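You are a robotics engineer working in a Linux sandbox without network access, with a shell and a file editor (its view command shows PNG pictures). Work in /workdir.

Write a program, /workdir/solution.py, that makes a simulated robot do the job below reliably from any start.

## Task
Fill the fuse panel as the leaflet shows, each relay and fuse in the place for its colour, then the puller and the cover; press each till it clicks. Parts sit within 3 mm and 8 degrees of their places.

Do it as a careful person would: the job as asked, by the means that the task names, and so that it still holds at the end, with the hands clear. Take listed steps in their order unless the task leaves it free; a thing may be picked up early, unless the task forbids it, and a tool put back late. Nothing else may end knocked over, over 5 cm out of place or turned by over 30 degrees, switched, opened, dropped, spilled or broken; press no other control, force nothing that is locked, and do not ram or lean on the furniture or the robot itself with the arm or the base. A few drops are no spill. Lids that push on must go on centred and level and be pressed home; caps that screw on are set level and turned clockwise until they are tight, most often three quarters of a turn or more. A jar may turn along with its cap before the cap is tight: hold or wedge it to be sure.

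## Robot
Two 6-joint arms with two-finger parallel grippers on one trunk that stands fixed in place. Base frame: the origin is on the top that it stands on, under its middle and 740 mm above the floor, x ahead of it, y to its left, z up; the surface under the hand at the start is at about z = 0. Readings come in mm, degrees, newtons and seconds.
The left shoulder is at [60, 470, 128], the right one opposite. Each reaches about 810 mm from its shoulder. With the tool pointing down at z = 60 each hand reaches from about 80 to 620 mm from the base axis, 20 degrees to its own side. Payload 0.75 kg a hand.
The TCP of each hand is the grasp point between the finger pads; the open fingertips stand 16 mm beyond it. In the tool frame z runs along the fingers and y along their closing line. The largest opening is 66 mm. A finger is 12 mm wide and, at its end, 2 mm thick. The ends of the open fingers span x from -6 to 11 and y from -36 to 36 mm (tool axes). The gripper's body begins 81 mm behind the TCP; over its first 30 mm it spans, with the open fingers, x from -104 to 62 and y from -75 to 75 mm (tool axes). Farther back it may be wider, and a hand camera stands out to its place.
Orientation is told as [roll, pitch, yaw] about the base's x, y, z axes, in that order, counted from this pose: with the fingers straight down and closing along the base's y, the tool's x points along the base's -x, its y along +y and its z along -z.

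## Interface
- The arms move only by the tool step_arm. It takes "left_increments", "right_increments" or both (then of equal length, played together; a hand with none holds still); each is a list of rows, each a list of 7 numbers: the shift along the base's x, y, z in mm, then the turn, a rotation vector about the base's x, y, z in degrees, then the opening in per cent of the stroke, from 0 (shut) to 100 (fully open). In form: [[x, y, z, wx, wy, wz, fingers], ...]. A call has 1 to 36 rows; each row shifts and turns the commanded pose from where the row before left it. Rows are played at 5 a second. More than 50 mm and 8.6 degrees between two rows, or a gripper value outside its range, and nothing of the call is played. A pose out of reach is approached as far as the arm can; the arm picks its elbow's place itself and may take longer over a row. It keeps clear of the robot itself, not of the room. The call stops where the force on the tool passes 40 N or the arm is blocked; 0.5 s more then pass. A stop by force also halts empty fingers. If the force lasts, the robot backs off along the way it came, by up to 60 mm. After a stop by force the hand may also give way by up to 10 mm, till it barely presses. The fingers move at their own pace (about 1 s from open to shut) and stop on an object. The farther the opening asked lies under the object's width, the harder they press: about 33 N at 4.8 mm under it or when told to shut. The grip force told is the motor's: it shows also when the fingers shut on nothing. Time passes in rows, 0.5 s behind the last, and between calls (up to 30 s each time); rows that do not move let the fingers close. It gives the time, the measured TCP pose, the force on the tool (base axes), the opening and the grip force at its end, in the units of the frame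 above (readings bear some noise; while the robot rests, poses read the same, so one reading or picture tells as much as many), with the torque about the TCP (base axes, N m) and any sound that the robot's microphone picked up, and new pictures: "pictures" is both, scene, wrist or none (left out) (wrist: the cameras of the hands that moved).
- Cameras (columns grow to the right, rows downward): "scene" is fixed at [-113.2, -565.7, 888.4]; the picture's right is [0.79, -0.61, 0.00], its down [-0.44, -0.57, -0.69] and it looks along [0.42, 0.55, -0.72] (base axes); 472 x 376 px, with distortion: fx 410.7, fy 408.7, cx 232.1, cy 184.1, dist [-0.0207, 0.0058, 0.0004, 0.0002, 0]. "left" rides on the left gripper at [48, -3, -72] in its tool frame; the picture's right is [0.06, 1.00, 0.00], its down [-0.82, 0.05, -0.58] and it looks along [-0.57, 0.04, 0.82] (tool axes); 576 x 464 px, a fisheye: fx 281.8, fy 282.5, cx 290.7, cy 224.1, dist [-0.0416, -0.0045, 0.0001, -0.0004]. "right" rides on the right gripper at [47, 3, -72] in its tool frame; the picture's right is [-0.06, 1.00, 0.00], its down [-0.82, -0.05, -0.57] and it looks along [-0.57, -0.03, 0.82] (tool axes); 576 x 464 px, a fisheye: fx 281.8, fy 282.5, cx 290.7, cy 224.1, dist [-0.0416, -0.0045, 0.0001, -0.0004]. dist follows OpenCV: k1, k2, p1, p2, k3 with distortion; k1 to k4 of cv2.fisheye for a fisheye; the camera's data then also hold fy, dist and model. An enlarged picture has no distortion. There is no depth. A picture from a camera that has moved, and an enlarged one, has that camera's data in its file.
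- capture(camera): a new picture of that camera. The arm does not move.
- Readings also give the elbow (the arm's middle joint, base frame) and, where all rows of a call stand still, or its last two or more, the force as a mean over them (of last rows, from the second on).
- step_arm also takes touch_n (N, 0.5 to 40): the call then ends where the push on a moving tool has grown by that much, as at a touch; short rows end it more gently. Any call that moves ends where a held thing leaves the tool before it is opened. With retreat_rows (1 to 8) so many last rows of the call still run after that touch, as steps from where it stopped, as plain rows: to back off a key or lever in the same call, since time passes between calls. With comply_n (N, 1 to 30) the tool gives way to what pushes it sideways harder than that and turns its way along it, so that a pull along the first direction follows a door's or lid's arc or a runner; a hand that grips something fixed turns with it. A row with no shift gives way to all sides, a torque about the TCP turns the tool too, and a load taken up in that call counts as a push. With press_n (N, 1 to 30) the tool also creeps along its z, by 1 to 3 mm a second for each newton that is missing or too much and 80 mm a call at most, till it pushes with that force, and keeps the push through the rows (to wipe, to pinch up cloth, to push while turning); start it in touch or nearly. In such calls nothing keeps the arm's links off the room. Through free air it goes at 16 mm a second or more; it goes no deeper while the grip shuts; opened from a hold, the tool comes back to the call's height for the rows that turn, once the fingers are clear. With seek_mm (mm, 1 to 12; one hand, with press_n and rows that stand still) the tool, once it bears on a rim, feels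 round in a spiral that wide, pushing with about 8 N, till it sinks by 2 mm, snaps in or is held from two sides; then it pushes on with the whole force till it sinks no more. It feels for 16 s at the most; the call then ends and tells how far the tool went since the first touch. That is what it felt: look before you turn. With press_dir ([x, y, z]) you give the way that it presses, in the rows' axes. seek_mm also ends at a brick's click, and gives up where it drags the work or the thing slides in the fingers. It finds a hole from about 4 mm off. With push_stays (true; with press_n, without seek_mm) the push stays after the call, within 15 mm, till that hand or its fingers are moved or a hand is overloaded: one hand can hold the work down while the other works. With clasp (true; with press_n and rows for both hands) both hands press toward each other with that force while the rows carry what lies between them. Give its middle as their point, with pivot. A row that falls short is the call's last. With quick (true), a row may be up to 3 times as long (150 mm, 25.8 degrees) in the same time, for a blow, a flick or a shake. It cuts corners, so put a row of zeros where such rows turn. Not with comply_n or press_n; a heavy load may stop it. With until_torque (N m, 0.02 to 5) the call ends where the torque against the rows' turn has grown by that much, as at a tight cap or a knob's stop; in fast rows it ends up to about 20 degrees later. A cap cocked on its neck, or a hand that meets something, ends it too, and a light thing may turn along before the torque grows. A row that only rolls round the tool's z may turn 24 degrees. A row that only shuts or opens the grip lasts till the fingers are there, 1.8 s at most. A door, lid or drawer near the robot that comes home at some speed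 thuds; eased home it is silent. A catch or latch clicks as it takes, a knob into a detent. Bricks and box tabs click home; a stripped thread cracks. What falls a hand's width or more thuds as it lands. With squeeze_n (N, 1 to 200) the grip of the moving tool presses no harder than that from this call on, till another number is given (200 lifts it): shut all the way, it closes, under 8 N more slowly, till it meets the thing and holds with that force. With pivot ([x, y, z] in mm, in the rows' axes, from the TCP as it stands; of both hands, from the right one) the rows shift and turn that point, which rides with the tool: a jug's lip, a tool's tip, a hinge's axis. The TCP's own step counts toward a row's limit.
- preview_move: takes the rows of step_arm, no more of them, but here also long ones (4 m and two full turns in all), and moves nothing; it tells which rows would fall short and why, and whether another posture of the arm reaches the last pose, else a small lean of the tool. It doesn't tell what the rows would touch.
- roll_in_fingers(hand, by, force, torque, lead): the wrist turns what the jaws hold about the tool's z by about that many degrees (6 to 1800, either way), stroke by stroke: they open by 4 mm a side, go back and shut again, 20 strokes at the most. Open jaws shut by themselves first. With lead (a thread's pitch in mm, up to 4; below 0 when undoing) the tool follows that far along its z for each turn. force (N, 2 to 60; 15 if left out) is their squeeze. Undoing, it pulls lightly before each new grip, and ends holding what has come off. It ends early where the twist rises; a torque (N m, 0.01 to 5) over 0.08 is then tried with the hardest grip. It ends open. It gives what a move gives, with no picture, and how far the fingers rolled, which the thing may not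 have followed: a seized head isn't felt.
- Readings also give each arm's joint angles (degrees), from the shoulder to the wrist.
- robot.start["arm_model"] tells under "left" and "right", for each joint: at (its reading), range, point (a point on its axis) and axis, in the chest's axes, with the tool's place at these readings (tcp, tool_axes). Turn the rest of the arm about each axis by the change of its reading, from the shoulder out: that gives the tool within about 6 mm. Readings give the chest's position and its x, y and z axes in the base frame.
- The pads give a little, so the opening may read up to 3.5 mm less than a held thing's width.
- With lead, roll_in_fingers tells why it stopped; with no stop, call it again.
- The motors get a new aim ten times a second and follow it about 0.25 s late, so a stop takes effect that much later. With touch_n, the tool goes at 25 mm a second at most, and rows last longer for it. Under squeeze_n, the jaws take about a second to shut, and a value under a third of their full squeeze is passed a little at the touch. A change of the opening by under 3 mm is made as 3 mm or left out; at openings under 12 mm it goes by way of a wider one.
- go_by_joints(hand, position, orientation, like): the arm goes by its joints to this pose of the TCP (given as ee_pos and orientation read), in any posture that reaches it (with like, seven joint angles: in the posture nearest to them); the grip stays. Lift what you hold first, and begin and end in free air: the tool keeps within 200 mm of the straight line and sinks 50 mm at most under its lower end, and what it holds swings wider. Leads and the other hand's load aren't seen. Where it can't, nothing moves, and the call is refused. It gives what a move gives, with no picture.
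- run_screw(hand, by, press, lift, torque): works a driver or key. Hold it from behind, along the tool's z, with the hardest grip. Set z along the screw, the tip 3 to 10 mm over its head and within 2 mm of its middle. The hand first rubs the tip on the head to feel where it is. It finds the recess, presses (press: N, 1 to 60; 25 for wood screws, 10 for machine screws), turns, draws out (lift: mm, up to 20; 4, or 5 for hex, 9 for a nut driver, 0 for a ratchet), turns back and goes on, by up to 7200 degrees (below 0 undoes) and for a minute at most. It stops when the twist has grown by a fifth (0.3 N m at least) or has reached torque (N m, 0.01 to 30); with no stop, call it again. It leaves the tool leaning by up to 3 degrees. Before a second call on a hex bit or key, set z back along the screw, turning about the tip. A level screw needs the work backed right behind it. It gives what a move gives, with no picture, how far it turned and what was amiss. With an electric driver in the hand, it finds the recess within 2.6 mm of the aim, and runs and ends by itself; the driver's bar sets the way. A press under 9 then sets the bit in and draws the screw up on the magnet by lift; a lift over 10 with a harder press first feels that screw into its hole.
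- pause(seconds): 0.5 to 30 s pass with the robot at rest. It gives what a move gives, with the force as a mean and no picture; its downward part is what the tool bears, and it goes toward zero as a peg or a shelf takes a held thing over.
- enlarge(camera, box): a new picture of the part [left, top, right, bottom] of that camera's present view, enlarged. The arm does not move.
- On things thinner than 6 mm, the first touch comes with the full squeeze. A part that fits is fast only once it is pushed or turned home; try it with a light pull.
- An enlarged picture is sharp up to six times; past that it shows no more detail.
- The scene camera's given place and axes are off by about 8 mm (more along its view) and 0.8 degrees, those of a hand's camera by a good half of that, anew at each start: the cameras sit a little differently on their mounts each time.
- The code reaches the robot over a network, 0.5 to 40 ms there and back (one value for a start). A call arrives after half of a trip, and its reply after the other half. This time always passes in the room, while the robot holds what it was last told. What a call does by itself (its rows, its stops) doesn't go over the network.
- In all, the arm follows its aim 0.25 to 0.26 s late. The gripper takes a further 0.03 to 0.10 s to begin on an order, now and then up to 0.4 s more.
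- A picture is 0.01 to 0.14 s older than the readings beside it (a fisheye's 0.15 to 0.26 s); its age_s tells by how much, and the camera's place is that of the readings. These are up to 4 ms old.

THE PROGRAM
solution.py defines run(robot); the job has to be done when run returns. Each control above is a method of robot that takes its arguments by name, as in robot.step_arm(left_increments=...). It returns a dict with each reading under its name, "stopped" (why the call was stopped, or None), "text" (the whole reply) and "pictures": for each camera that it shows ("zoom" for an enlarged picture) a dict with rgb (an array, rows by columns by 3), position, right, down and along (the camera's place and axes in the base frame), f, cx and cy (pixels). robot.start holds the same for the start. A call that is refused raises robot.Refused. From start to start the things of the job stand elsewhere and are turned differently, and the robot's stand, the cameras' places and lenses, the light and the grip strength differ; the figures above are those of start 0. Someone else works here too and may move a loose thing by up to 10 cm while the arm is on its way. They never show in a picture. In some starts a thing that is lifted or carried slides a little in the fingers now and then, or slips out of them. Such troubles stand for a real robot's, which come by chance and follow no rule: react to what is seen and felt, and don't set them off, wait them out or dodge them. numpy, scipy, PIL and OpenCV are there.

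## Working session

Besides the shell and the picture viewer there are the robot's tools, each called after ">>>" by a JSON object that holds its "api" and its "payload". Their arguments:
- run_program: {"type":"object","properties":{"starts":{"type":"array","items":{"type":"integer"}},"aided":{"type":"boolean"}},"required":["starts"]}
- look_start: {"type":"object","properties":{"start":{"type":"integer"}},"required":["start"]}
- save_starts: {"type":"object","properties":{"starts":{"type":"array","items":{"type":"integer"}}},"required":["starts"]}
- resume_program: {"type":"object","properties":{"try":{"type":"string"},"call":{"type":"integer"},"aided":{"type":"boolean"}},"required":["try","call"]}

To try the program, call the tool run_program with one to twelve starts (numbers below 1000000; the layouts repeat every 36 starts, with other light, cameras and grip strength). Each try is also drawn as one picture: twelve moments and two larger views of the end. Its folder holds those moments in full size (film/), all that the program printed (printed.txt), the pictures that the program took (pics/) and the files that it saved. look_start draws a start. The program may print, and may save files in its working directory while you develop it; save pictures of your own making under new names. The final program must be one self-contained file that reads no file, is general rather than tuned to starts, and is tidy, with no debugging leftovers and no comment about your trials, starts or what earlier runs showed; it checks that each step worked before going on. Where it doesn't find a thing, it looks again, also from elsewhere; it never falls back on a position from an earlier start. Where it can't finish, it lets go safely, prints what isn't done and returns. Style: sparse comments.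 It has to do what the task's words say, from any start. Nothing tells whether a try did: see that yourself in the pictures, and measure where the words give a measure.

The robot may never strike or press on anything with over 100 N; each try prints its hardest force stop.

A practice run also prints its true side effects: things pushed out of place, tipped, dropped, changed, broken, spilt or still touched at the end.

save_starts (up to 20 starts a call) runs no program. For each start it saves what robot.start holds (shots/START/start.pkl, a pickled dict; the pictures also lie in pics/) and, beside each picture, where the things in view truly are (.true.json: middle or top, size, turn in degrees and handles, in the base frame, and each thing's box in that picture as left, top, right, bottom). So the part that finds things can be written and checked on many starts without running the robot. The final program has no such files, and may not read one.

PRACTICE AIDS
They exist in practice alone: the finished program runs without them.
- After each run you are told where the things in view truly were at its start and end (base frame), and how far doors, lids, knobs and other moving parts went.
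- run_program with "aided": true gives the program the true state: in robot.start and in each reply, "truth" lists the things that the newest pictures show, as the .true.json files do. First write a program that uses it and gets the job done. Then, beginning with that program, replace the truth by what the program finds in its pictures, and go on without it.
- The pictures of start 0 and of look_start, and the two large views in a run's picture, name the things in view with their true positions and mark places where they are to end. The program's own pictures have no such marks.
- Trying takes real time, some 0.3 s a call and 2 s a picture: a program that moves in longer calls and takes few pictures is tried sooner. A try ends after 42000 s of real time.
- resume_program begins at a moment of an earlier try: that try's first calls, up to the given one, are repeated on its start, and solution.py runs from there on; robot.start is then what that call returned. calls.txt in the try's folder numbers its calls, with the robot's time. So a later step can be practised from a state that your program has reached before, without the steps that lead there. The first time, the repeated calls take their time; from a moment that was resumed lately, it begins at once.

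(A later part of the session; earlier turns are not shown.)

```bash
cd /workdir; f(){ grep -v -e push -e stripe runs/029_start$1/trace.txt | grep -B$2 -A$3 TROUBLE | cut -c1-170; }; echo == 80; f 80 7 6; echo == 78; f 78 7 2 | head -24
```

```text
== 80
[624]   examine green?[151, 348, 5]0.86
[627]     fit sight left 0.00 n0 [0. 0. 0. 0. 0. 0.]
[628]     seen green[149, 341, 4]0.88
[628]   pick green[149, 341, 4]0.88 left axis 0 open+10 tilt 30 skew 0
[631]     fit behold left 0.99 n165 [ 2.3 -1.  -1.8 -1.5 -0.3  0. ]
[635]     line_up [ 0.1 -0.4  0.8]
[637]     STOPPED left hand out of reach, approached as far as the arm can
[637] TROUBLE the left hand was stopped: left hand out of reach, approached as far as the arm can
[637]   recover
[640]   examine green[147, 343, 3]0.88
[642]     fit sight left 0.00 n0 [0. 0. 0. 0. 0. 0.]
[643]     seen green[148, 343, 4]0.96
[643]   pick green[148, 343, 4]0.96 left axis 2 open+10 tilt 10 skew 0
[645]     fit behold left 0.88 n124 [-3.5 -2.5  0.9 -0.  -0.3  0. ]
[647]     line_up [-0.9  0.5 -0.1]
[649]     grip left 0.0 38.6 9.6 [-2.5  0.3 19.6]
[651] TROUBLE the fingers missed it
[651]   recover
[653]   examine green[149, 339, 1]0.96
[656]     fit sight left 1.00 n10 [-0.2  0.3 -0.9  0.1  0.1  0. ]
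[657]     seen green[147, 339, 4]0.93
[657]   pick green[147, 339, 4]0.93 left axis 0 open+10 tilt 30 skew 0
[661]     fit behold left 0.88 n145 [ 3.4 -1.4 -1.1 -0.7  0.7 -0.3]
[663]     line_up [-0.9 -0.3 -0.5]
[665]     STOPPED left hand out of reach, approached as far as the arm can
[665] TROUBLE the left hand was stopped: left hand out of reach, approached as far as the arm can
[665]   recover
[668]   examine green[146, 343, 3]0.93
[670]     fit sight left 0.85 n262 [-2.9  3.4 -2.9  0.4 -0.  -0.2]
[671]     seen green[149, 340, 4]0.78
[671]   pick green[149, 340, 4]0.78 left axis 2 open+10 tilt 10 skew 0
[674]     fit behold left 0.92 n136 [-4.  -0.1  1.9  0.   0.1  0.2]
--
[757]   pick clear[357, 419, 29]0.92 left axis 0 open+10 tilt 0 skew 0
[759]     fit behold left 0.93 n191 [ 0.   2.3 -1.3 -0.3  0.1 -0.2]
[761]     line_up [0.2 0.2 0.5]
[763]     grip left 0.0 15.5 33.0 [2.1 0.8 5.7]
[765]     fit look_in_hand left 0.93 n236 [-0.3  0.5  0.8  0.1  0.3 -0.3]
[765]   plug in left axis 0 depth 14.8 yaw 90
[767]     STOPPED stopped in row 5 (left hand): the held thing left the tool; the commanded pose is now the measured one
[767] TROUBLE the clear cover slipped out of the left hand
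[767]   recover
[770]   examine clear[356, 414, 29]0.60
[772]     fit sight left 0.73 n117 [-0.9  7.  -8.1  1.  -0.1 -0.1]
[772]     fit fit_cover left 0.29 n144 [ 2.7 -4.1  1.   0.1  0.2  2.9]
[772]   examine clear[390, 425, 29]0.29
[774]     fit sight left 0.87 n80 [-2.3  5.1 -8.4  0.9 -0.2 -0.4]
== 78
[638]     fit look_in_hand right 0.74 n80 [-0.9  0.3 -0.6  0.6  2.2 -0.9]
[638]     fit look_in_hand right 0.76 n90 [-7.8 -0.8  1.3 -1.9  4.4  0.7]
[638]   plugged False
[638]   plug in right axis 1 depth 11.1 yaw 28
[640]     fit look_in_hand right 0.71 n83 [-2.3 -1.1  1.7 -2.4  5.6  0.8]
[640]     fit look_in_hand right 0.70 n81 [-2.1 -1.   0.3 -2.8  8.5  1.4]
[641]     fit sight right 0.89 n691 [0.2 0.2 0.1 0.3 0.1 0. ]
[643] TROUBLE something is in the way of the right hand
[643]   recover
[644]   set down [192.6  -2.7  37.3]
--
[814]   plug in right axis 0 depth 19.1 yaw 89
[816]   FAULT above [341.3  -6.9  58.1]
[819]     grip right 0.0 11.5 33.1 [2.7 6.2 0.4]
[819]   FAULT: still held 11.5
[821]     fit look_in_hand right 0.70 n99 [-0.5  2.8  1.5  0.8  0.4  1.7]
[821]     fit look_in_hand right 0.76 n106 [-0.6  2.5  2.4  1.1  0.9  1.9]
[822]     fit sight right 0.81 n313 [-0.1  0.3  0.1 -0.1  0.   0.1]
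[824] TROUBLE something is in the way of the right hand
[824]   recover
[825]   set down [178.   -1.4  36.5]
--
[866]     fit behold left 0.98 n195 [ 1.3  0.9  0.8 -0.2 -0.   0. ]
[868]     line_up [ 0.  -0.5  0.5]
```

```bash
cd /workdir && wc -l src/* && cat tools/build.sh && ls runs | tail -12
```

```text
   109 src/10_math.py
   263 src/20_fit.py
   137 src/30_shapes.py
   157 src/40_arm.py
   117 src/45_body.py
   128 src/50_scene.py
   146 src/55_map.py
   406 src/60_find.py
    55 src/70_plan.py
   221 src/75_grasp.py
   160 src/80_job.py
   318 src/90_work.py
  2217 total
#!/bin/bash
# build.sh [extra files]: src -> solution.py (+ dev extras)
cd /workdir && cat src/[0-9]*.py "$@" > solution.py && python3 -c "import ast;ast.parse(open('/workdir/solution.py').read())" && wc -l solution.py
028_start37
028_start72
028_start74
028_start76
028_start77
028_start78
029_start74
029_start77
029_start78
029_start79
029_start80
029_start81
```

```bash
cd /workdir && cat src/10_math* src/20_fit* src/30_shapes* src/40_arm*
```

```text
"""Fills the fuse panel: relays, fuses, puller, cover.

One hand lifts a part off the bench, the other takes it over by its top and plugs it in. All places
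come from the hand cameras, by fitting the known shapes to the edges in their pictures.
Units: mm, radians, N. A pose is a 4 x 4 matrix; a twist is (shift, rotation vector).
"""
import contextlib
import functools
import itertools

import cv2
import numpy as np
from scipy.linalg import block_diag
from scipy.spatial import ConvexHull
from scipy.spatial.transform import Rotation

HANDS = ('left', 'right')
DEG = np.pi / 180
EX, EY, EZ = np.eye(3)


class Trouble(Exception):
    """A step did not work out and may be tried again."""


class Unfinished(Exception):
    """The job cannot be finished."""


# ---------------------------------------------------------------- poses

def unit(v):
    v = np.asarray(v, float)
    return v / (np.linalg.norm(v, axis=-1, keepdims=True) + 1e-12)


def cross_matrix(v):
    return np.array([[0, -v[2], v[1]], [v[2], 0, -v[0]], [-v[1], v[0], 0]])


def rot(w):
    angle = np.sqrt(np.dot(w, w))
    if angle < 1e-12:
        return np.eye(3)
    k = cross_matrix(np.asarray(w) / angle)
    return np.eye(3) + np.sin(angle) * k + (1 - np.cos(angle)) * k @ k


def rotvec(r):
    v = np.array([r[2, 1] - r[1, 2], r[0, 2] - r[2, 0], r[1, 0] - r[0, 1]]) / 2
    sin, cos = np.sqrt(v @ v), (np.trace(r) - 1) / 2
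    if cos < -0.99:
        return Rotation.from_matrix(r).as_rotvec()
    return v * np.arctan2(sin, cos) / sin if sin > 1e-12 else v


def pose(r=None, p=(0, 0, 0)):
    t = np.eye(4)
    t[:3, 3] = p
    if r is not None:
        t[:3, :3] = r
    return t


def shift(x=0.0, y=0.0, z=0.0):
    return pose(p=(x, y, z))


def turn(axis, degrees):
    return pose(rot(np.asarray(axis) * degrees * DEG))


def inv(t):
    return pose(t[:3, :3].T, -t[:3, :3].T @ t[:3, 3])


def apply(t, points):
    return np.asarray(points, float) @ t[:3, :3].T + t[:3, 3]


def from_twist(d):
    return pose(rot(d[3:]), d[:3])


def twist(t):
    return np.r_[t[:3, 3], rotvec(t[:3, :3])]


def adjoint(t):
    """Carries a twist from the frame t into its parent."""
    r = t[:3, :3]
    return np.block([[r, cross_matrix(t[:3, 3]) @ r], [np.zeros((3, 3)), r]])


def axes(z, x):
    """The rotation with this z and an x as near as may be to the given one."""
    z = unit(z)
    x = unit(x - z * np.dot(x, z))
    return np.c_[x, np.cross(z, x), z]


def spread(mm, degrees):
    return np.diag(np.r_[np.broadcast_to(mm, 3), np.broadcast_to(degrees, 3) * DEG] ** 2)


def lean(direction, target=EZ):
    return np.arccos(np.clip(np.dot(direction, target), -1, 1)) / DEG


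# ---------------------------------------------------------------- pictures and shape fitting

class View:
    """A picture with its lens, and the pose at which the camera is believed to have stood."""

    def __init__(self, picture, at=None, gain=1.0):
        self.rgb = picture['rgb']
        self.f = np.array([picture['f'], picture.get('fy', picture['f'])], float)
        self.c = np.array([picture['cx'], picture['cy']], float) - 0.5
        self.k = picture['dist'] if picture.get('model') == 'fisheye' else None
        u, _, vt = np.linalg.svd(np.c_[picture['right'], picture['down'], picture['along']])
        self.told = pose(u @ vt, picture['position'])
        self.at = self.told if at is None else at
        self.size = np.array(self.rgb.shape[1::-1])
        self.smooth = cv2.GaussianBlur((self.rgb * gain).astype(np.float32), (0, 0), 0.7)

    def tones(self):
        """Hue, saturation and value, with light and glare evened out by the look of the bench nearby."""
        small = cv2.resize(self.smooth, None, fx=1 / 6, fy=1 / 6, interpolation=cv2.INTER_AREA)
        hue, sat, value = hsv(small)
        wood = ((hue > 24) & (hue < 55) & (sat > 0.32) & (sat < 0.58) & (value > 0.3))[..., None].astype(np.float32)
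        sums = cv2.GaussianBlur(np.concatenate([small * wood, wood], -1), (0, 0), self.f[0] / 48)
        gain = (BENCH * (sums[..., 3:] + 0.02) / (sums[..., :3] + 0.02 * BENCH)).astype(np.float32)
        return hsv(self.smooth * cv2.resize(gain, tuple(self.size)))

    def bend(self, angle):
        a2, k = angle * angle, self.k
        return 1 + a2 * (k[0] + a2 * (k[1] + a2 * (k[2] + a2 * k[3])))

    def project(self, points):
        v = apply(inv(self.at), points)
        if self.k is None:
            return v[..., :2] / np.maximum(v[..., 2:], 1e-3) * self.f + self.c
        r = np.hypot(v[..., 0], v[..., 1]) + 1e-9
        angle = np.minimum(np.arctan2(r, v[..., 2]), 1.5)
        return v[..., :2] * (angle * self.bend(angle) / r)[..., None] * self.f + self.c

    def rays(self, pixels):
        m = (np.asarray(pixels, float) - self.c) / self.f
        if self.k is None:
            v = unit(np.concatenate([m, np.ones_like(m[..., :1])], -1))
        else:
            angle = r = np.hypot(m[..., 0], m[..., 1]) + 1e-9
            for _ in range(5):
                angle = r / self.bend(angle)
            v = np.concatenate([m * (np.sin(angle) / r)[..., None], np.cos(angle)[..., None]], -1)
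        return v @ self.at[:3, :3].T

    def ground(self, pixels, z=0.0):
        v = self.rays(pixels)
        return self.at[:3, 3] + v * (z - self.at[2, 3]) / np.minimum(v[..., 2:], -1e-3)

    def holds(self, pixels, margin=3):
        ok = ((pixels >= margin) & (pixels <= self.size - 1 - margin)).all(-1)
        if self.k is not None:
            ok &= np.linalg.norm(pixels - self.c, axis=-1) < self.size[0] / 2 - 8 - margin
        return ok

    def sample(self, image, pixels):
        grid = pixels.reshape(len(pixels), -1, 2).astype(np.float32)
        values = cv2.remap(image, grid, None, cv2.INTER_LINEAR, borderMode=cv2.BORDER_REPLICATE)
        return values.reshape(pixels.shape[:-1] + image.shape[2:])


def box(x, y, z):
    """Lower and upper corner; each span is (from, to), or a width about zero."""
    return np.array([(-s / 2, s / 2) if np.isscalar(s) else sorted(s) for s in (x, y, z)], float).T


def corners(b):
    return np.array(list(itertools.product(*b.T)))


def box_planes(b):
    return np.r_[np.c_[-np.eye(3), b[0]], np.c_[np.eye(3), -b[1]]]


def placed(t, solids):
    """Convex solids are arrays of planes (normal, offset), negative inside."""
    back = inv(t)
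    return [planes @ back for planes in solids]


def hidden(points, eye, solids):
    out = np.zeros(len(points), bool)
    for planes in solids:
        start = points @ planes[:, :3].T + planes[:, 3]
        slope = planes[:, :3] @ eye + planes[:, 3] - start
        at = -start / np.where(np.abs(slope) < 1e-9, 1e-9, slope)
        enter = np.where(slope < 0, at, 0).max(1)
        out |= np.maximum(enter, 0) < np.minimum(np.where(slope < 0, 1, at).min(1), 1)
    return out


class Shape:
    """Boxes, and points along those edges that show in pictures."""

    def __init__(self):
        self.boxes, self.solids, self.points = [], [], np.zeros((0, 15))

    def line(self, a, b, n1, n2, step, radius=0.0, weight=1.0, bright=0):
        """An edge between faces n1 and n2; bright tells whether face n1 is the lighter side."""
        a, b = np.asarray(a, float), np.asarray(b, float)
        length = np.linalg.norm(b - a)
        n = max(1, round(length / step))
        end = min(0.3, (radius + 0.4) / length)
        s = end + (1 - 2 * end) * (np.arange(n) + 0.5) / n
        rest = np.r_[(b - a) / length, n1, n2, radius, weight, bright]
        self.points = np.r_[self.points, np.c_[a + s[:, None] * (b - a), np.tile(rest, (n, 1))]]

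    def add(self, b, step=0.0, radius=0.0, weight=1.0, bright=0, rim=None, sides=True, foot=True):
        """A box; with a step also its edges: the upper rim, the upright sides, the foot."""
        self.boxes.append(b)
        self.solids.append(box_planes(b + [[0.1 + 0.3 * radius], [-0.1 - 0.3 * radius]]))
        if not step:
            return
        for (i, j, k), si, sj in itertools.product(((2, 0, 1), (2, 1, 0), (0, 1, 2)), (0, 1), (0, 1)):
            if (i == 0 and not sides) or (i == 2 and si == 0 and not foot) or (i == 2 and si == 1 and rim is False):
                continue
            ends = b.copy()
            ends[:, i], ends[:, j] = b[si, i], b[sj, j]
            n1, n2 = np.eye(3)[i] * (2 * si - 1), np.eye(3)[j] * (2 * sj - 1)
            self.line(*ends, n1, n2, step, radius, weight, bright if i == 2 and si else 0)

    def mark(self, x, y, z, step, weight=1.0, bright=1):
        """A rectangle printed on a face that looks along z."""
        ring = np.array([[x[0], y[0], z], [x[1], y[0], z], [x[1], y[1], z], [x[0], y[1], z]])
        for a, b in zip(ring, np.roll(ring, -1, 0)):
            self.line(a, b, EZ, unit(unit(np.cross(b - a, EZ)) * 0.01 + EZ), step, 0, weight, bright)

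    def join(self, other, offset, weight):
        """Takes in another shape, with fewer of its edge points and none at or under its foot."""
        points = other.points[other.points[:, 2] > 1][::3].copy()
        points[:, :3] += offset
        points[:, 13] *= weight
        self.points, self.solids = np.r_[self.points, points], self.solids + placed(shift(*offset), other.solids)

    def outline(self, eye):
        """The edge points that face the eye, their directions, outward sides, weights and row numbers."""
        p, t, n1, n2, (radius, weight, bright) = *np.split(self.points[:, :12], 4, 1), self.points[:, 12:].T
        sight = unit(eye - p)
        f1, f2 = (sight * n1).sum(1), (sight * n2).sum(1)
        crease = np.minimum(f1, f2) > 0.08
        out = unit(np.cross(t, sight))
        away = np.where(crease[:, None], n2 - n1, n1 + n2)
        out *= np.sign((out * away).sum(1))[:, None]
        p = p + radius[:, None] * (np.where(crease[:, None], unit(n1 + n2), out) - n1 - n2)
        weight = weight * np.where(crease & (radius > 0), 0.5, 1)
        keep = (np.maximum(f1, f2) > 0.08) & (np.abs((sight * t).sum(1)) < 0.97)
        keep = np.flatnonzero(keep)
        keep = keep[~hidden(p[keep], eye, self.solids)]
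        return p[keep], t[keep], out[keep], weight[keep], (bright * (f1 > 0.08))[keep], keep


def edge_profiles(shape, at, view, screens, reach):
    """For each visible edge point: edge strength across it, and how a twist of the shape moves it (px)."""
    eye = view.at[:3, 3]
    p, t, out, weight, bright, index = shape.outline(apply(inv(at), eye))
    world = apply(at, p)
    u = view.project(world)
    keep = view.holds(u) & ~hidden(world, eye, screens)
    p, t, out, weight, bright, index, world, u = (a[keep] for a in (p, t, out, weight, bright, index, world, u))
    if len(p) < 4:
        return None
    slope = np.stack([view.project(world + 0.05 * at[:3, i]) - u for i in range(3)], -1) / 0.05
    along = unit(np.einsum('nij,nj->ni', slope, t))
    normal = along[:, ::-1] * [1, -1]
    normal *= np.sign(np.einsum('ni,nij,nj->n', normal, slope, out))[:, None]
    pull = np.einsum('ni,nij->nj', normal, slope)
    offsets = np.arange(-2 * reach - 2, 2 * reach + 2.1) / 2
    line = u[:, None] + offsets[None, :, None] * normal[:, None]
    colour = sum(view.sample(view.smooth, line + s * along[:, None]) for s in (-2, -1, 0, 1, 2)) / 5
    step = (colour[:, :-4] - colour[:, 4:]) / (cv2.blur(colour, (25, 1))[:, 2:-2] + 25)
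    strength = np.linalg.norm(step, axis=-1) * np.where(bright[:, None] * step.sum(-1) < 0, 0.1, 1)
    strength *= view.holds(line[:, 2:-2], 1)
    return dict(strength=strength, jac=np.c_[pull, np.cross(p, pull)], weight=weight, u=u, normal=normal,
                index=index)


def ridges(strength, floor):
    """Sub-pixel offsets of the local maxima, and how much each counts as an edge."""
    a, b, c = strength[:, :-2], strength[:, 1:-1], strength[:, 2:]
    peak = (b > a) & (b >= c) & (b > floor)
    offset = np.arange(b.shape[1]) - (b.shape[1] - 1) / 2 + np.clip((c - a) / (4 * b - 2 * a - 2 * c + 1e-9), -.5, .5)
    return offset / 2, np.where(peak, b / (b + 4 * floor), 0)


def search(strength, jac, weight, cov, offset, floor, rng):
    """The twist that lays most points on edges, by sampling from cov and narrowing down."""
    worth = ridges(strength, floor)[1].astype(np.float32)
    middle, rows = (worth.shape[1] - 1) / 2, np.arange(len(worth))[None] * (worth.shape[1] + 2)
    info, mean = np.linalg.inv(cov), -offset
    for count in (3000, 1200, 800, 600, 600):
        width = np.clip(0.25 * np.median(np.sqrt(np.einsum('ni,ij,nj->n', jac, cov, jac))), 0.8, 4)
        soft = np.zeros_like(worth)
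        for s in range(-int(4 * width), int(4 * width) + 1):
            moved = np.roll(np.pad(worth, ((0, 0), (20, 20))), s, 1)[:, 20:-20]
            soft = np.maximum(soft, moved * np.float32(np.exp(-(s / 2 / width) ** 2 / 2)))
        soft = np.pad(soft, ((0, 0), (1, 1))).ravel()
        d = mean + rng.standard_normal((count, 6)) @ np.linalg.cholesky(cov).T
        cols = np.clip(np.rint(2 * d @ jac.T + middle).astype(int), -1, worth.shape[1]) + 1
        score = soft[rows + cols] @ weight / weight.sum()
        score -= 0.002 * np.einsum('ni,ij,nj->n', d + offset, info, d + offset)
        best = d[np.argsort(-score)[:25]]
        mean = best[:5].mean(0)
        cov = 0.8 * (best - mean).T @ (best - mean) / len(best) + 0.05 * cov
    return mean


class Fit:
    """Moves a shape from a guess, uncertain by cov in its own frame, onto the edges in the views."""

    def __init__(self, shape, guess, cov, views, screens=(), floor=0.04, searches=2):
        rng = np.random.default_rng(0)
        self.at, self.share, self.count, self.support, self.score, self.cov = guess, 0.0, 0, -np.inf, 0.0, cov
        info, self.swell = block_diag(np.linalg.inv(cov), 0.04 ** -2), 0.0
        for stage in range(searches + 4):
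            offset = twist(inv(guess) @ self.at)
            reach = 5
            if stage < searches:
                scale = 1 if stage == 0 else 0.12
                seen = self.profiles(shape, views, screens, 1)
                if seen is None:
                    return
                sway = np.sqrt(np.einsum('ni,ij,nj->n', seen['jac'], cov * scale, seen['jac']))
                reach = int(np.clip(2.5 * np.percentile(sway, 80), 6, 70))
            seen = self.profiles(shape, views, screens, reach)
            if seen is None:
                return
            if stage < searches:
                few = [seen[key][::1 + len(seen['u']) // 400] for key in ('strength', 'jac', 'weight')]
                d = search(*few, cov * scale, offset * (stage == 0), floor, rng)
            else:
                d = self.refine(seen, floor, info, offset, (2.5, 2, 1.5) if stage == searches else (1.2, 0.9, 0.7))
            self.at = self.at @ from_twist(d)

    def refine(self, seen, floor, info, offset, widths):
        """The twist onto the nearest edges; a seventh unknown lets the whole outline seem a little wider or slimmer."""
        where, worth = ridges(seen['strength'], floor)
        weight, per_mm = seen['weight'], np.linalg.norm(seen['jac'][:, :3], axis=1)
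< truncated lines 351-361 >
... self.count = weight[good].sum() / weight.sum(), int(good.sum())
        self.score = (weight * found * np.exp(-miss ** 2 / 2)).sum() / weight.sum()
        self.support, self.swell = (self.score - 0.2) * weight.sum(), d[6]
        self.cov, self.seen = np.linalg.inv(normal)[:6, :6], dict(seen, good=good)
        return d[:6]

    def profiles(self, shape, views, screens, reach):
        parts = [edge_profiles(shape, self.at, view, screens, reach) for view in views]
        parts = [dict(p, view=np.full(len(p['u']), i)) for i, p in enumerate(parts) if p]
        return {key: np.concatenate([p[key] for p in parts]) for key in parts[0]} if parts else None


# ---------------------------------------------------------------- shapes

FINGER = np.array([  # corners of the finger on the tool's +y side, with the jaws shut
    [8.1, 0, 16], [-1.9, 0, 16], [8.1, 1.7, 16], [-1.9, 1.7, 16], [16.6, 23, -29], [-18, 23, -29],
    [17.5, 4.5, -35], [-25.5, 5.5, -50], [-25.5, 26, -50]])
KNUCKLE = np.array([[x, y, z] for x, z in ((17.5, -35), (29, -44), (28, -56), (21, -76), (-21, -76), (-25.5, -50))
                    for y in (4.5, 26)])
FINGER_PLANES = [np.unique(ConvexHull(p).equations.round(4), axis=0) for p in (FINGER, KNUCKLE)]
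PALM = [box((-37, 32), 150, (-97, -75)), box((-113, -37), 48, (-137, -85)), box((32, 64), 24, (-93, -68)),
        box((-37, 35), 80, (-225, -97))]


def finger_solids(opening):
    return [(planes @ shift(y=-opening / 2)) * [1, side, 1, 1] for planes in FINGER_PLANES for side in (1, -1)]


def finger_shape(opening):
    shape = Shape()
    for side in (-1, 1):
        def at(x, y, z):
            return x, side * (y + opening / 2), z
        inner, near, outer, far = -side * EY, unit([1, 0, .19]), unit([0, side, .48]), unit([-1, 0, .36])
        shape.line(at(8.1, 1.7, 16), at(13.74, 16, -14), near, outer, 1)
        shape.line(at(-1.9, 0, 16), at(-16.3, 4.1, -24), inner, far, 1.5)
        shape.line(at(8.1, 0, 16), at(-1.9, 0, 16), inner, EZ, 0.7)
        shape.line(at(8.1, 0, 16), at(8.1, 1.7, 16), near, EZ, 0.3)
        shape.line(at(8.1, 0, 16), at(15.6, 4.55, -24), inner, near, 2, weight=0.3)
    return shape


PLATE, LEDGE, DECK, SOCKET_TOP = 6.3, 24.3, 32.8, 45.3
BASE = box(132, 251.7, (0, PLATE))
FUSE_COLOURS = ('orange', 'yellow', 'blue', 'green', 'red', 'yellow', 'orange', 'green')
SOCKETS = ([('cube', colour, 28, y) for colour, y in (('black', 72.5), ('grey', 33.5), ('black', -6.5))]
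           + [('slim', 'purple', 28, -38), ('slim', 'teal', 28, -63)]
           + [('fuse', colour, -26, 77 - 22 * i) for i, colour in enumerate(FUSE_COLOURS)]
           + [('puller', 'white', 28, -85)])
STEPS = [*SOCKETS, ('cover', 'clear', 0, 0)]
SEAT_Z = {'cube': SOCKET_TOP, 'slim': SOCKET_TOP, 'fuse': SOCKET_TOP, 'puller': SOCKET_TOP - 13.6, 'cover': LEDGE}
SOCKET_SIZE = {'cube': (32, 32), 'slim': (27, 18.5), 'fuse': (34, 13), 'puller': (19.8, 14)}


def panel_shape():
    """Origin on the bench under its middle, x towards the relays, y towards the first socket."""
    shape = Shape()
    for kind, _, x, y in SOCKETS:
        shape.add(box(*SOCKET_SIZE[kind], (DECK, SOCKET_TOP)) + [x, y, 0], 3.5, sides=False, foot=False,
                  bright=int(kind != 'puller'), weight=0.3 if kind == 'puller' else 1)
        if kind == 'fuse':
            shape.mark((-59.2, -46.9), (y - 9.67, y + 9.67), DECK, 3.5, weight=1.5)
    shape.add(box(126, 194, (LEDGE, DECK)), 8, 1, weight=0.3, sides=False, foot=False)
    shape.add(box(133, 203, (PLATE, LEDGE)), 8, 1, weight=0.3, foot=False)
    shape.add(BASE, 8, weight=0.4, sides=False, foot=False)
    for x, y in itertools.product((-55.5, 55.5), (-115, 115)):
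        shape.add(box(8.5, 8.5, (PLATE, 11)) + [x, y, 0])
    return shape


HEIGHT = {'cube': 26.0, 'slim': 26.0, 'fuse': 21.6, 'puller': 42.0, 'cover': 75.7}
BODY = {'cube': box(28, 28, (0, 26)), 'slim': box(23, 15.3, (0, 26)), 'fuse': box(29.2, 7.7, (0, 21.6)),
        'puller': box(13, 8, (0, 42))}
KEYED = {'cube': ((-12.6, -9.4), (-13, 13)), 'slim': ((-10.2, -7.4), (-6.4, 6.4))}  # the stripe on a relay's top
BLADE = 11.5
BLADES = {  # middle, and size along x and y
    'cube': ((8.7, 0, 0.8, 6.4), (-7.2, 0, 6.4, 0.8), (0, 8.7, 6.4, 0.8), (0, -8.7, 6.4, 0.8)),
    'slim': ((7.3, 0, 0.8, 6.4), (0.5, 0, 0.8, 6.4), (-7, 4.3, 4.8, 0.8), (-7, -4.3, 4.8, 0.8)),
    'fuse': ((8.15, 0, 8.1, 0.8), (-8.15, 0, 8.1, 0.8)), 'puller': ()}


def part_shape(kind, step=1.2):
    """Origin in the middle of the body's foot; seated, its axes are the panel's."""
    shape = Shape()
    if kind == 'fuse':
        shape.add(box(29.2, 7.7, (0, 18)), step, 0.5, rim=False)
        shape.add(box(29.2, 8.9, (18, 21.6)), step, 0.5)
    elif kind == 'puller':
        shape.add(box(13, 8, (24, 42)), 1, 1, foot=False)
        shape.points[np.abs(shape.points[:, 3]) < 0.5, 13] *= 0.3  # the ribbed sides make poor edges
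        for side in (-1, 1):
            shape.add(box((3.5 * side, 6.5 * side), 8, (0, 24)), step, 0.5, rim=False, foot=False)
            shape.line([-3.5, 4 * side, 24], [3.5, 4 * side, 24], -EZ, side * EY, 0.6, 1, 1.5)
            shape.line([6.5 * side, -4, 0], [6.5 * side, 4, 0], -EZ, side * EX, 0.6, 0.5, 2)
            for face in (-1, 1):
                shape.line([3.7 * side, 4 * face, 0], [6.3 * side, 4 * face, 0], -EZ, face * EY, 0.3, 0.5, 2)
    else:
        shape.add(BODY[kind], step, 1)
    if kind in KEYED:
        shape.mark(*KEYED[kind], HEIGHT[kind], step, bright=0)
    for x, y, wide, deep in BLADES[kind]:
        shape.add(box(wide, deep, (1.5 - BLADE, 0)) + [x, y, 0], step * 1.5, weight=0.5, rim=False, foot=False)
        along = EX * (wide > deep) + EY * (wide < deep)
        tip, half, face = np.array([x, y, -BLADE]), along * (max(wide, deep) / 2 - 1.3), np.cross(along, EZ)
        for side in (face, -face):
            shape.line(tip - half + 0.2 * side, tip + half + 0.2 * side, -EZ, side, step, weight=0.5)
    return shape


def plain_shape(b, step, radius):
    shape = Shape()
    shape.add(b, step, radius)
    return shape


HANDLE = box(15.7, 69.8, (58.2, 75.4))


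def cover_shape():
    """The inner edge of its foot shows through the top."""
    shape = plain_shape(box(132, 202, (0, 58.2)), 4, 1)
    shape.solids.clear()
    shape.mark((-63.3, 63.3), (-98.4, 98.4), 0, 4)
    shape.add(HANDLE, 1.5, 1)
    return shape


SHAPES = dict({kind: part_shape(kind) for kind in BODY}, panel=panel_shape(), cover=cover_shape(),
              carrier=plain_shape(box(168, 100, (0, 16)), 4, 0))
BARE = {kind: plain_shape(b, 1.2, 0.5 if kind == 'fuse' else 1) for kind, b in BODY.items()}


class Thing:
    """One that is not sure is only a patch of its colour so far."""

    def __init__(self, kind, colour, at, sure=True):
        self.kind, self.colour, self.at, self.sure, self.shape = kind, colour, at, sure, SHAPES[kind]
        self.merit, self.fresh, self.sights, self.shunned = 0.0, False, [], []

    def __str__(self):
        return f'{self.colour} {self.kind}'

    def blocks(self):
        if not self.sure:
            return [(shift(*self.middle()), box(36, 36, HEIGHT[self.kind] + 4))]
        return [(self.at, b) for b in self.shape.boxes]

    def middle(self):
        return apply(self.at, BODY.get(self.kind, self.shape.boxes[0]).mean(0))


# ---------------------------------------------------------------- arms

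DOWN = np.diag([-1.0, 1.0, -1.0])
LIMITS = np.array([[-170, -85, 22, -150, 18, -171], [170, 78, 162, 150, 122, 171]]) * DEG
FRICTION = np.array([0.27, 0.55, 0.45, 0.1, 0.12, 0.33]) * DEG  # by how much a joint trails its aim
STIFFNESS = np.array([43, 265, 227, 10.4, 37, 10.4]) * 1000  # N mm a radian
FULL_OPENING = 66.0


def about(axis, angles):
    """Rotations about a base axis (0, 1, 2), for an array of angles."""
    r = np.zeros(np.shape(angles) + (3, 3))
    i, j = (axis + 1) % 3, (axis + 2) % 3
    r[..., axis, axis] = 1
    r[..., i, i] = r[..., j, j] = np.cos(angles)
    r[..., j, i] = np.sin(angles)
    r[..., i, j] = -r[..., j, i]
    return r


def ease(n):
    return (1 - np.cos(np.pi * np.arange(1, n + 1) / n)) / 2


def sides_of(change):
    return np.sign(change) * (np.abs(change) > 0.1 * DEG)


class Arm:
    """Joint angles q are the motors'; the links truly stand at q + offsets."""

    def __init__(self, start, hand):
        model = start['arm_model'][hand]
        points = np.array(model['point'] + [model['tcp']]) + start['chest position']
        self.hand, self.shoulder = hand, points[1]
        self.links = np.linalg.norm(points[[3, 5, 7]] - points[[1, 3, 5]], axis=1)
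        self.offsets, self.trim = np.zeros(6), np.zeros(6)
        self.slack = np.array([-FRICTION, FRICTION])
        self.read(start)
        self.aim, self.grip = self.q + self.sag(self.q), FULL_OPENING
        self.gain = bench_gain(start['pictures'][hand]['rgb'])
        self.lens = View(start['pictures'][hand])
        self.mount = inv(self.reading) @ self.lens.told

    def read(self, reply):
        r = Rotation.from_euler('xyz', reply[self.hand + '_orientation'], degrees=True).as_matrix()
        self.reading = pose(r @ DOWN, reply[self.hand + '_ee_pos'])
        self.q = self.inverse(self.reading)
        self.opening = reply[self.hand + '_opening']
        self.force = np.array(reply[self.hand + '_force'])

    def chain(self, q):
        """Tool poses, and a point and the axis of each joint."""
        q = np.asarray(q)
        r, p, points, spins = np.eye(3), self.shoulder + np.zeros(q.shape[:-1] + (3,)), [], []
        for i, (axis, length) in enumerate(zip((2, 1, 1, 2, 1, 2), (0, self.links[0], self.links[1], 0, 0, self.links[2]))):
            r = r @ about(axis, q[..., i])
            points.append(p)
            spins.append(r[..., axis])
            p = p + length * r[..., 2]
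        tool = np.zeros(q.shape[:-1] + (4, 4))
        tool[..., :3, :3], tool[..., :3, 3], tool[..., 3, 3] = r, p, 1
        return tool, np.stack(points, -2), np.stack(spins, -2)

    def inverse(self, tool):
        """Joint angles with the elbow up; out of reach, the arm comes out stretched."""
        upper, fore, hand = self.links
        x, y, z = np.moveaxis(tool[..., :3, 3] - hand * tool[..., :3, 2] - self.shoulder, -1, 0)
        bend = np.arccos(np.clip((x * x + y * y + z * z - upper ** 2 - fore ** 2) / (2 * upper * fore), -1, 1))
        lift = np.arctan2(np.hypot(x, y), z) - np.arctan2(fore * np.sin(bend), upper + fore * np.cos(bend))
        swing = np.arctan2(y, x)
        m = about(1, -lift - bend) @ about(2, -swing) @ tool[..., :3, :3]
        return np.stack([swing, lift, bend, np.arctan2(m[..., 1, 2], m[..., 0, 2]),
                         np.arccos(np.clip(m[..., 2, 2], -1, 1)), np.arctan2(m[..., 2, 1], -m[..., 2, 0])], -1)

    def jacobian(self, q):
        tool, points, spins = self.chain(q)
        return np.c_[np.cross(spins, tool[:3, 3] - points), spins].T

    def sag(self, q):
        """How far the aim has to lead each joint to bear the arm's weight."""
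        tool, points, spins = self.chain(q)
        masses = ((0.5, points[2], 2), (0.7, points[4], 3), (1.0, apply(tool, [-20, 0, -100]), 6))
        torque = sum(m * np.cross(spins, p - points)[:, 2] * (np.arange(6) < n) for m, p, n in masses)
        return torque * [0, 1.15, 0.9, 6, 4, 6] * DEG / 1000

    def true(self, q=None):
        """Where the tool truly is at these motor angles; trim is what the last look showed on top."""
        tool = self.chain((self.q if q is None else q) + self.offsets)[0]
        tool[..., :3, :3] = rot(self.trim[3:]) @ tool[..., :3, :3]
        tool[..., :3, 3] += self.trim[:3]
        return tool

    def correct(self, q=None, tool=None):
        """Takes in that the tool truly stood at this pose; without one, forgets the last correction."""
        self.trim = np.zeros(6)
        if tool is not None:
            model = self.true(q)
            self.trim = np.r_[tool[:3, 3] - model[:3, 3], rotvec(tool[:3, :3] @ model[:3, :3].T)]

    def solve(self, tool):
        tool = np.array(tool)
        tool[..., :3, :3] = rot(-self.trim[3:]) @ tool[..., :3, :3]
        tool[..., :3, 3] -= self.trim[:3]
        return self.inverse(tool) - self.offsets

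    def room_at(self, q):
        """Degrees to the nearest joint limit, or to where the elbow would stand out into the room."""
        back = -self.links[0] * np.sin(q[..., 1])
        outwards = -back * np.sin(q[..., 0]) * np.sign(self.shoulder[1])
        elbow = np.minimum(95 - outwards, 165 - back) / 5
        return np.minimum(np.minimum(q - LIMITS[0], LIMITS[1] - q).min(-1) / DEG, elbow)

    def room(self, tool):
        return self.room_at(self.solve(tool))

    def swing(self, q, start=None):
        """A path on which all joints turn evenly."""
        start = self.q if start is None else start
        tools = self.chain(np.linspace(start, q, 9))[0]
        way = np.linalg.norm(np.diff(tools[:, :3, 3], axis=0), axis=1).sum()
        n = int(max(way / 26, np.abs(q - start).max() / DEG / 4.5)) + 2
        return start + (q - start) * ease(n)[:, None]

    def line(self, tool, step=20.0, start=None):
        """A straight path of the tool."""
        start = self.true(start)
        way, spin = tool[:3, 3] - start[:3, 3], rotvec(tool[:3, :3] @ start[:3, :3].T)
        n = int(max(np.linalg.norm(way) / step, np.linalg.norm(spin) / DEG / 4)) + 1
        return self.solve([pose(rot(s * spin) @ start[:3, :3], start[:3, 3] + s * way) for s in ease(n)])

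    def lead(self, q, sides):
        """The aim that brings the joints to q against sag, and against friction when they come from these sides."""
        return q + self.sag(q) + self.slack.mean(0) + sides * (self.slack[1] - self.slack[0]) / 2

    def rows(self, aims):
        rows, at = [], self.chain(self.aim)[0]
        for aim in aims:
            for n in itertools.count(1):
                tools = [at, *self.chain(np.linspace(self.aim, aim, n + 1)[1:])[0]]
                steps = [np.r_[b[:3, 3] - a[:3, 3], rotvec(b[:3, :3] @ a[:3, :3].T) / DEG] for a, b in zip(tools, tools[1:])]
                if (np.linalg.norm(np.reshape(steps, (n, 2, 3)), axis=2) < [49, 8.4]).all():
                    break
            rows += [[*map(float, step), 100 * self.grip / FULL_OPENING] for step in steps]
            self.aim, at = aim, tools[-1]
        return rows

    def learn(self, sides):
        """Takes in how far the joints, having moved freely, stayed behind their aim."""
        miss = np.clip(self.aim - self.lead(self.q, sides), -DEG, DEG) * np.abs(sides)
        self.slack += miss * np.where(sides * [[-1], [1]] > 0, 0.5, 0.15)
        half = np.clip((self.slack[1] - self.slack[0]) / 2, FRICTION - 0.2 * DEG, FRICTION + 0.3 * DEG)
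        edge = np.where(sides > 0, self.slack[1] - half, np.where(sides < 0, self.slack[0] + half, self.slack.mean(0)))
        edge = np.clip(edge, -1.5 * DEG, 1.5 * DEG)
        self.slack = np.array([edge - half, edge + half])
```

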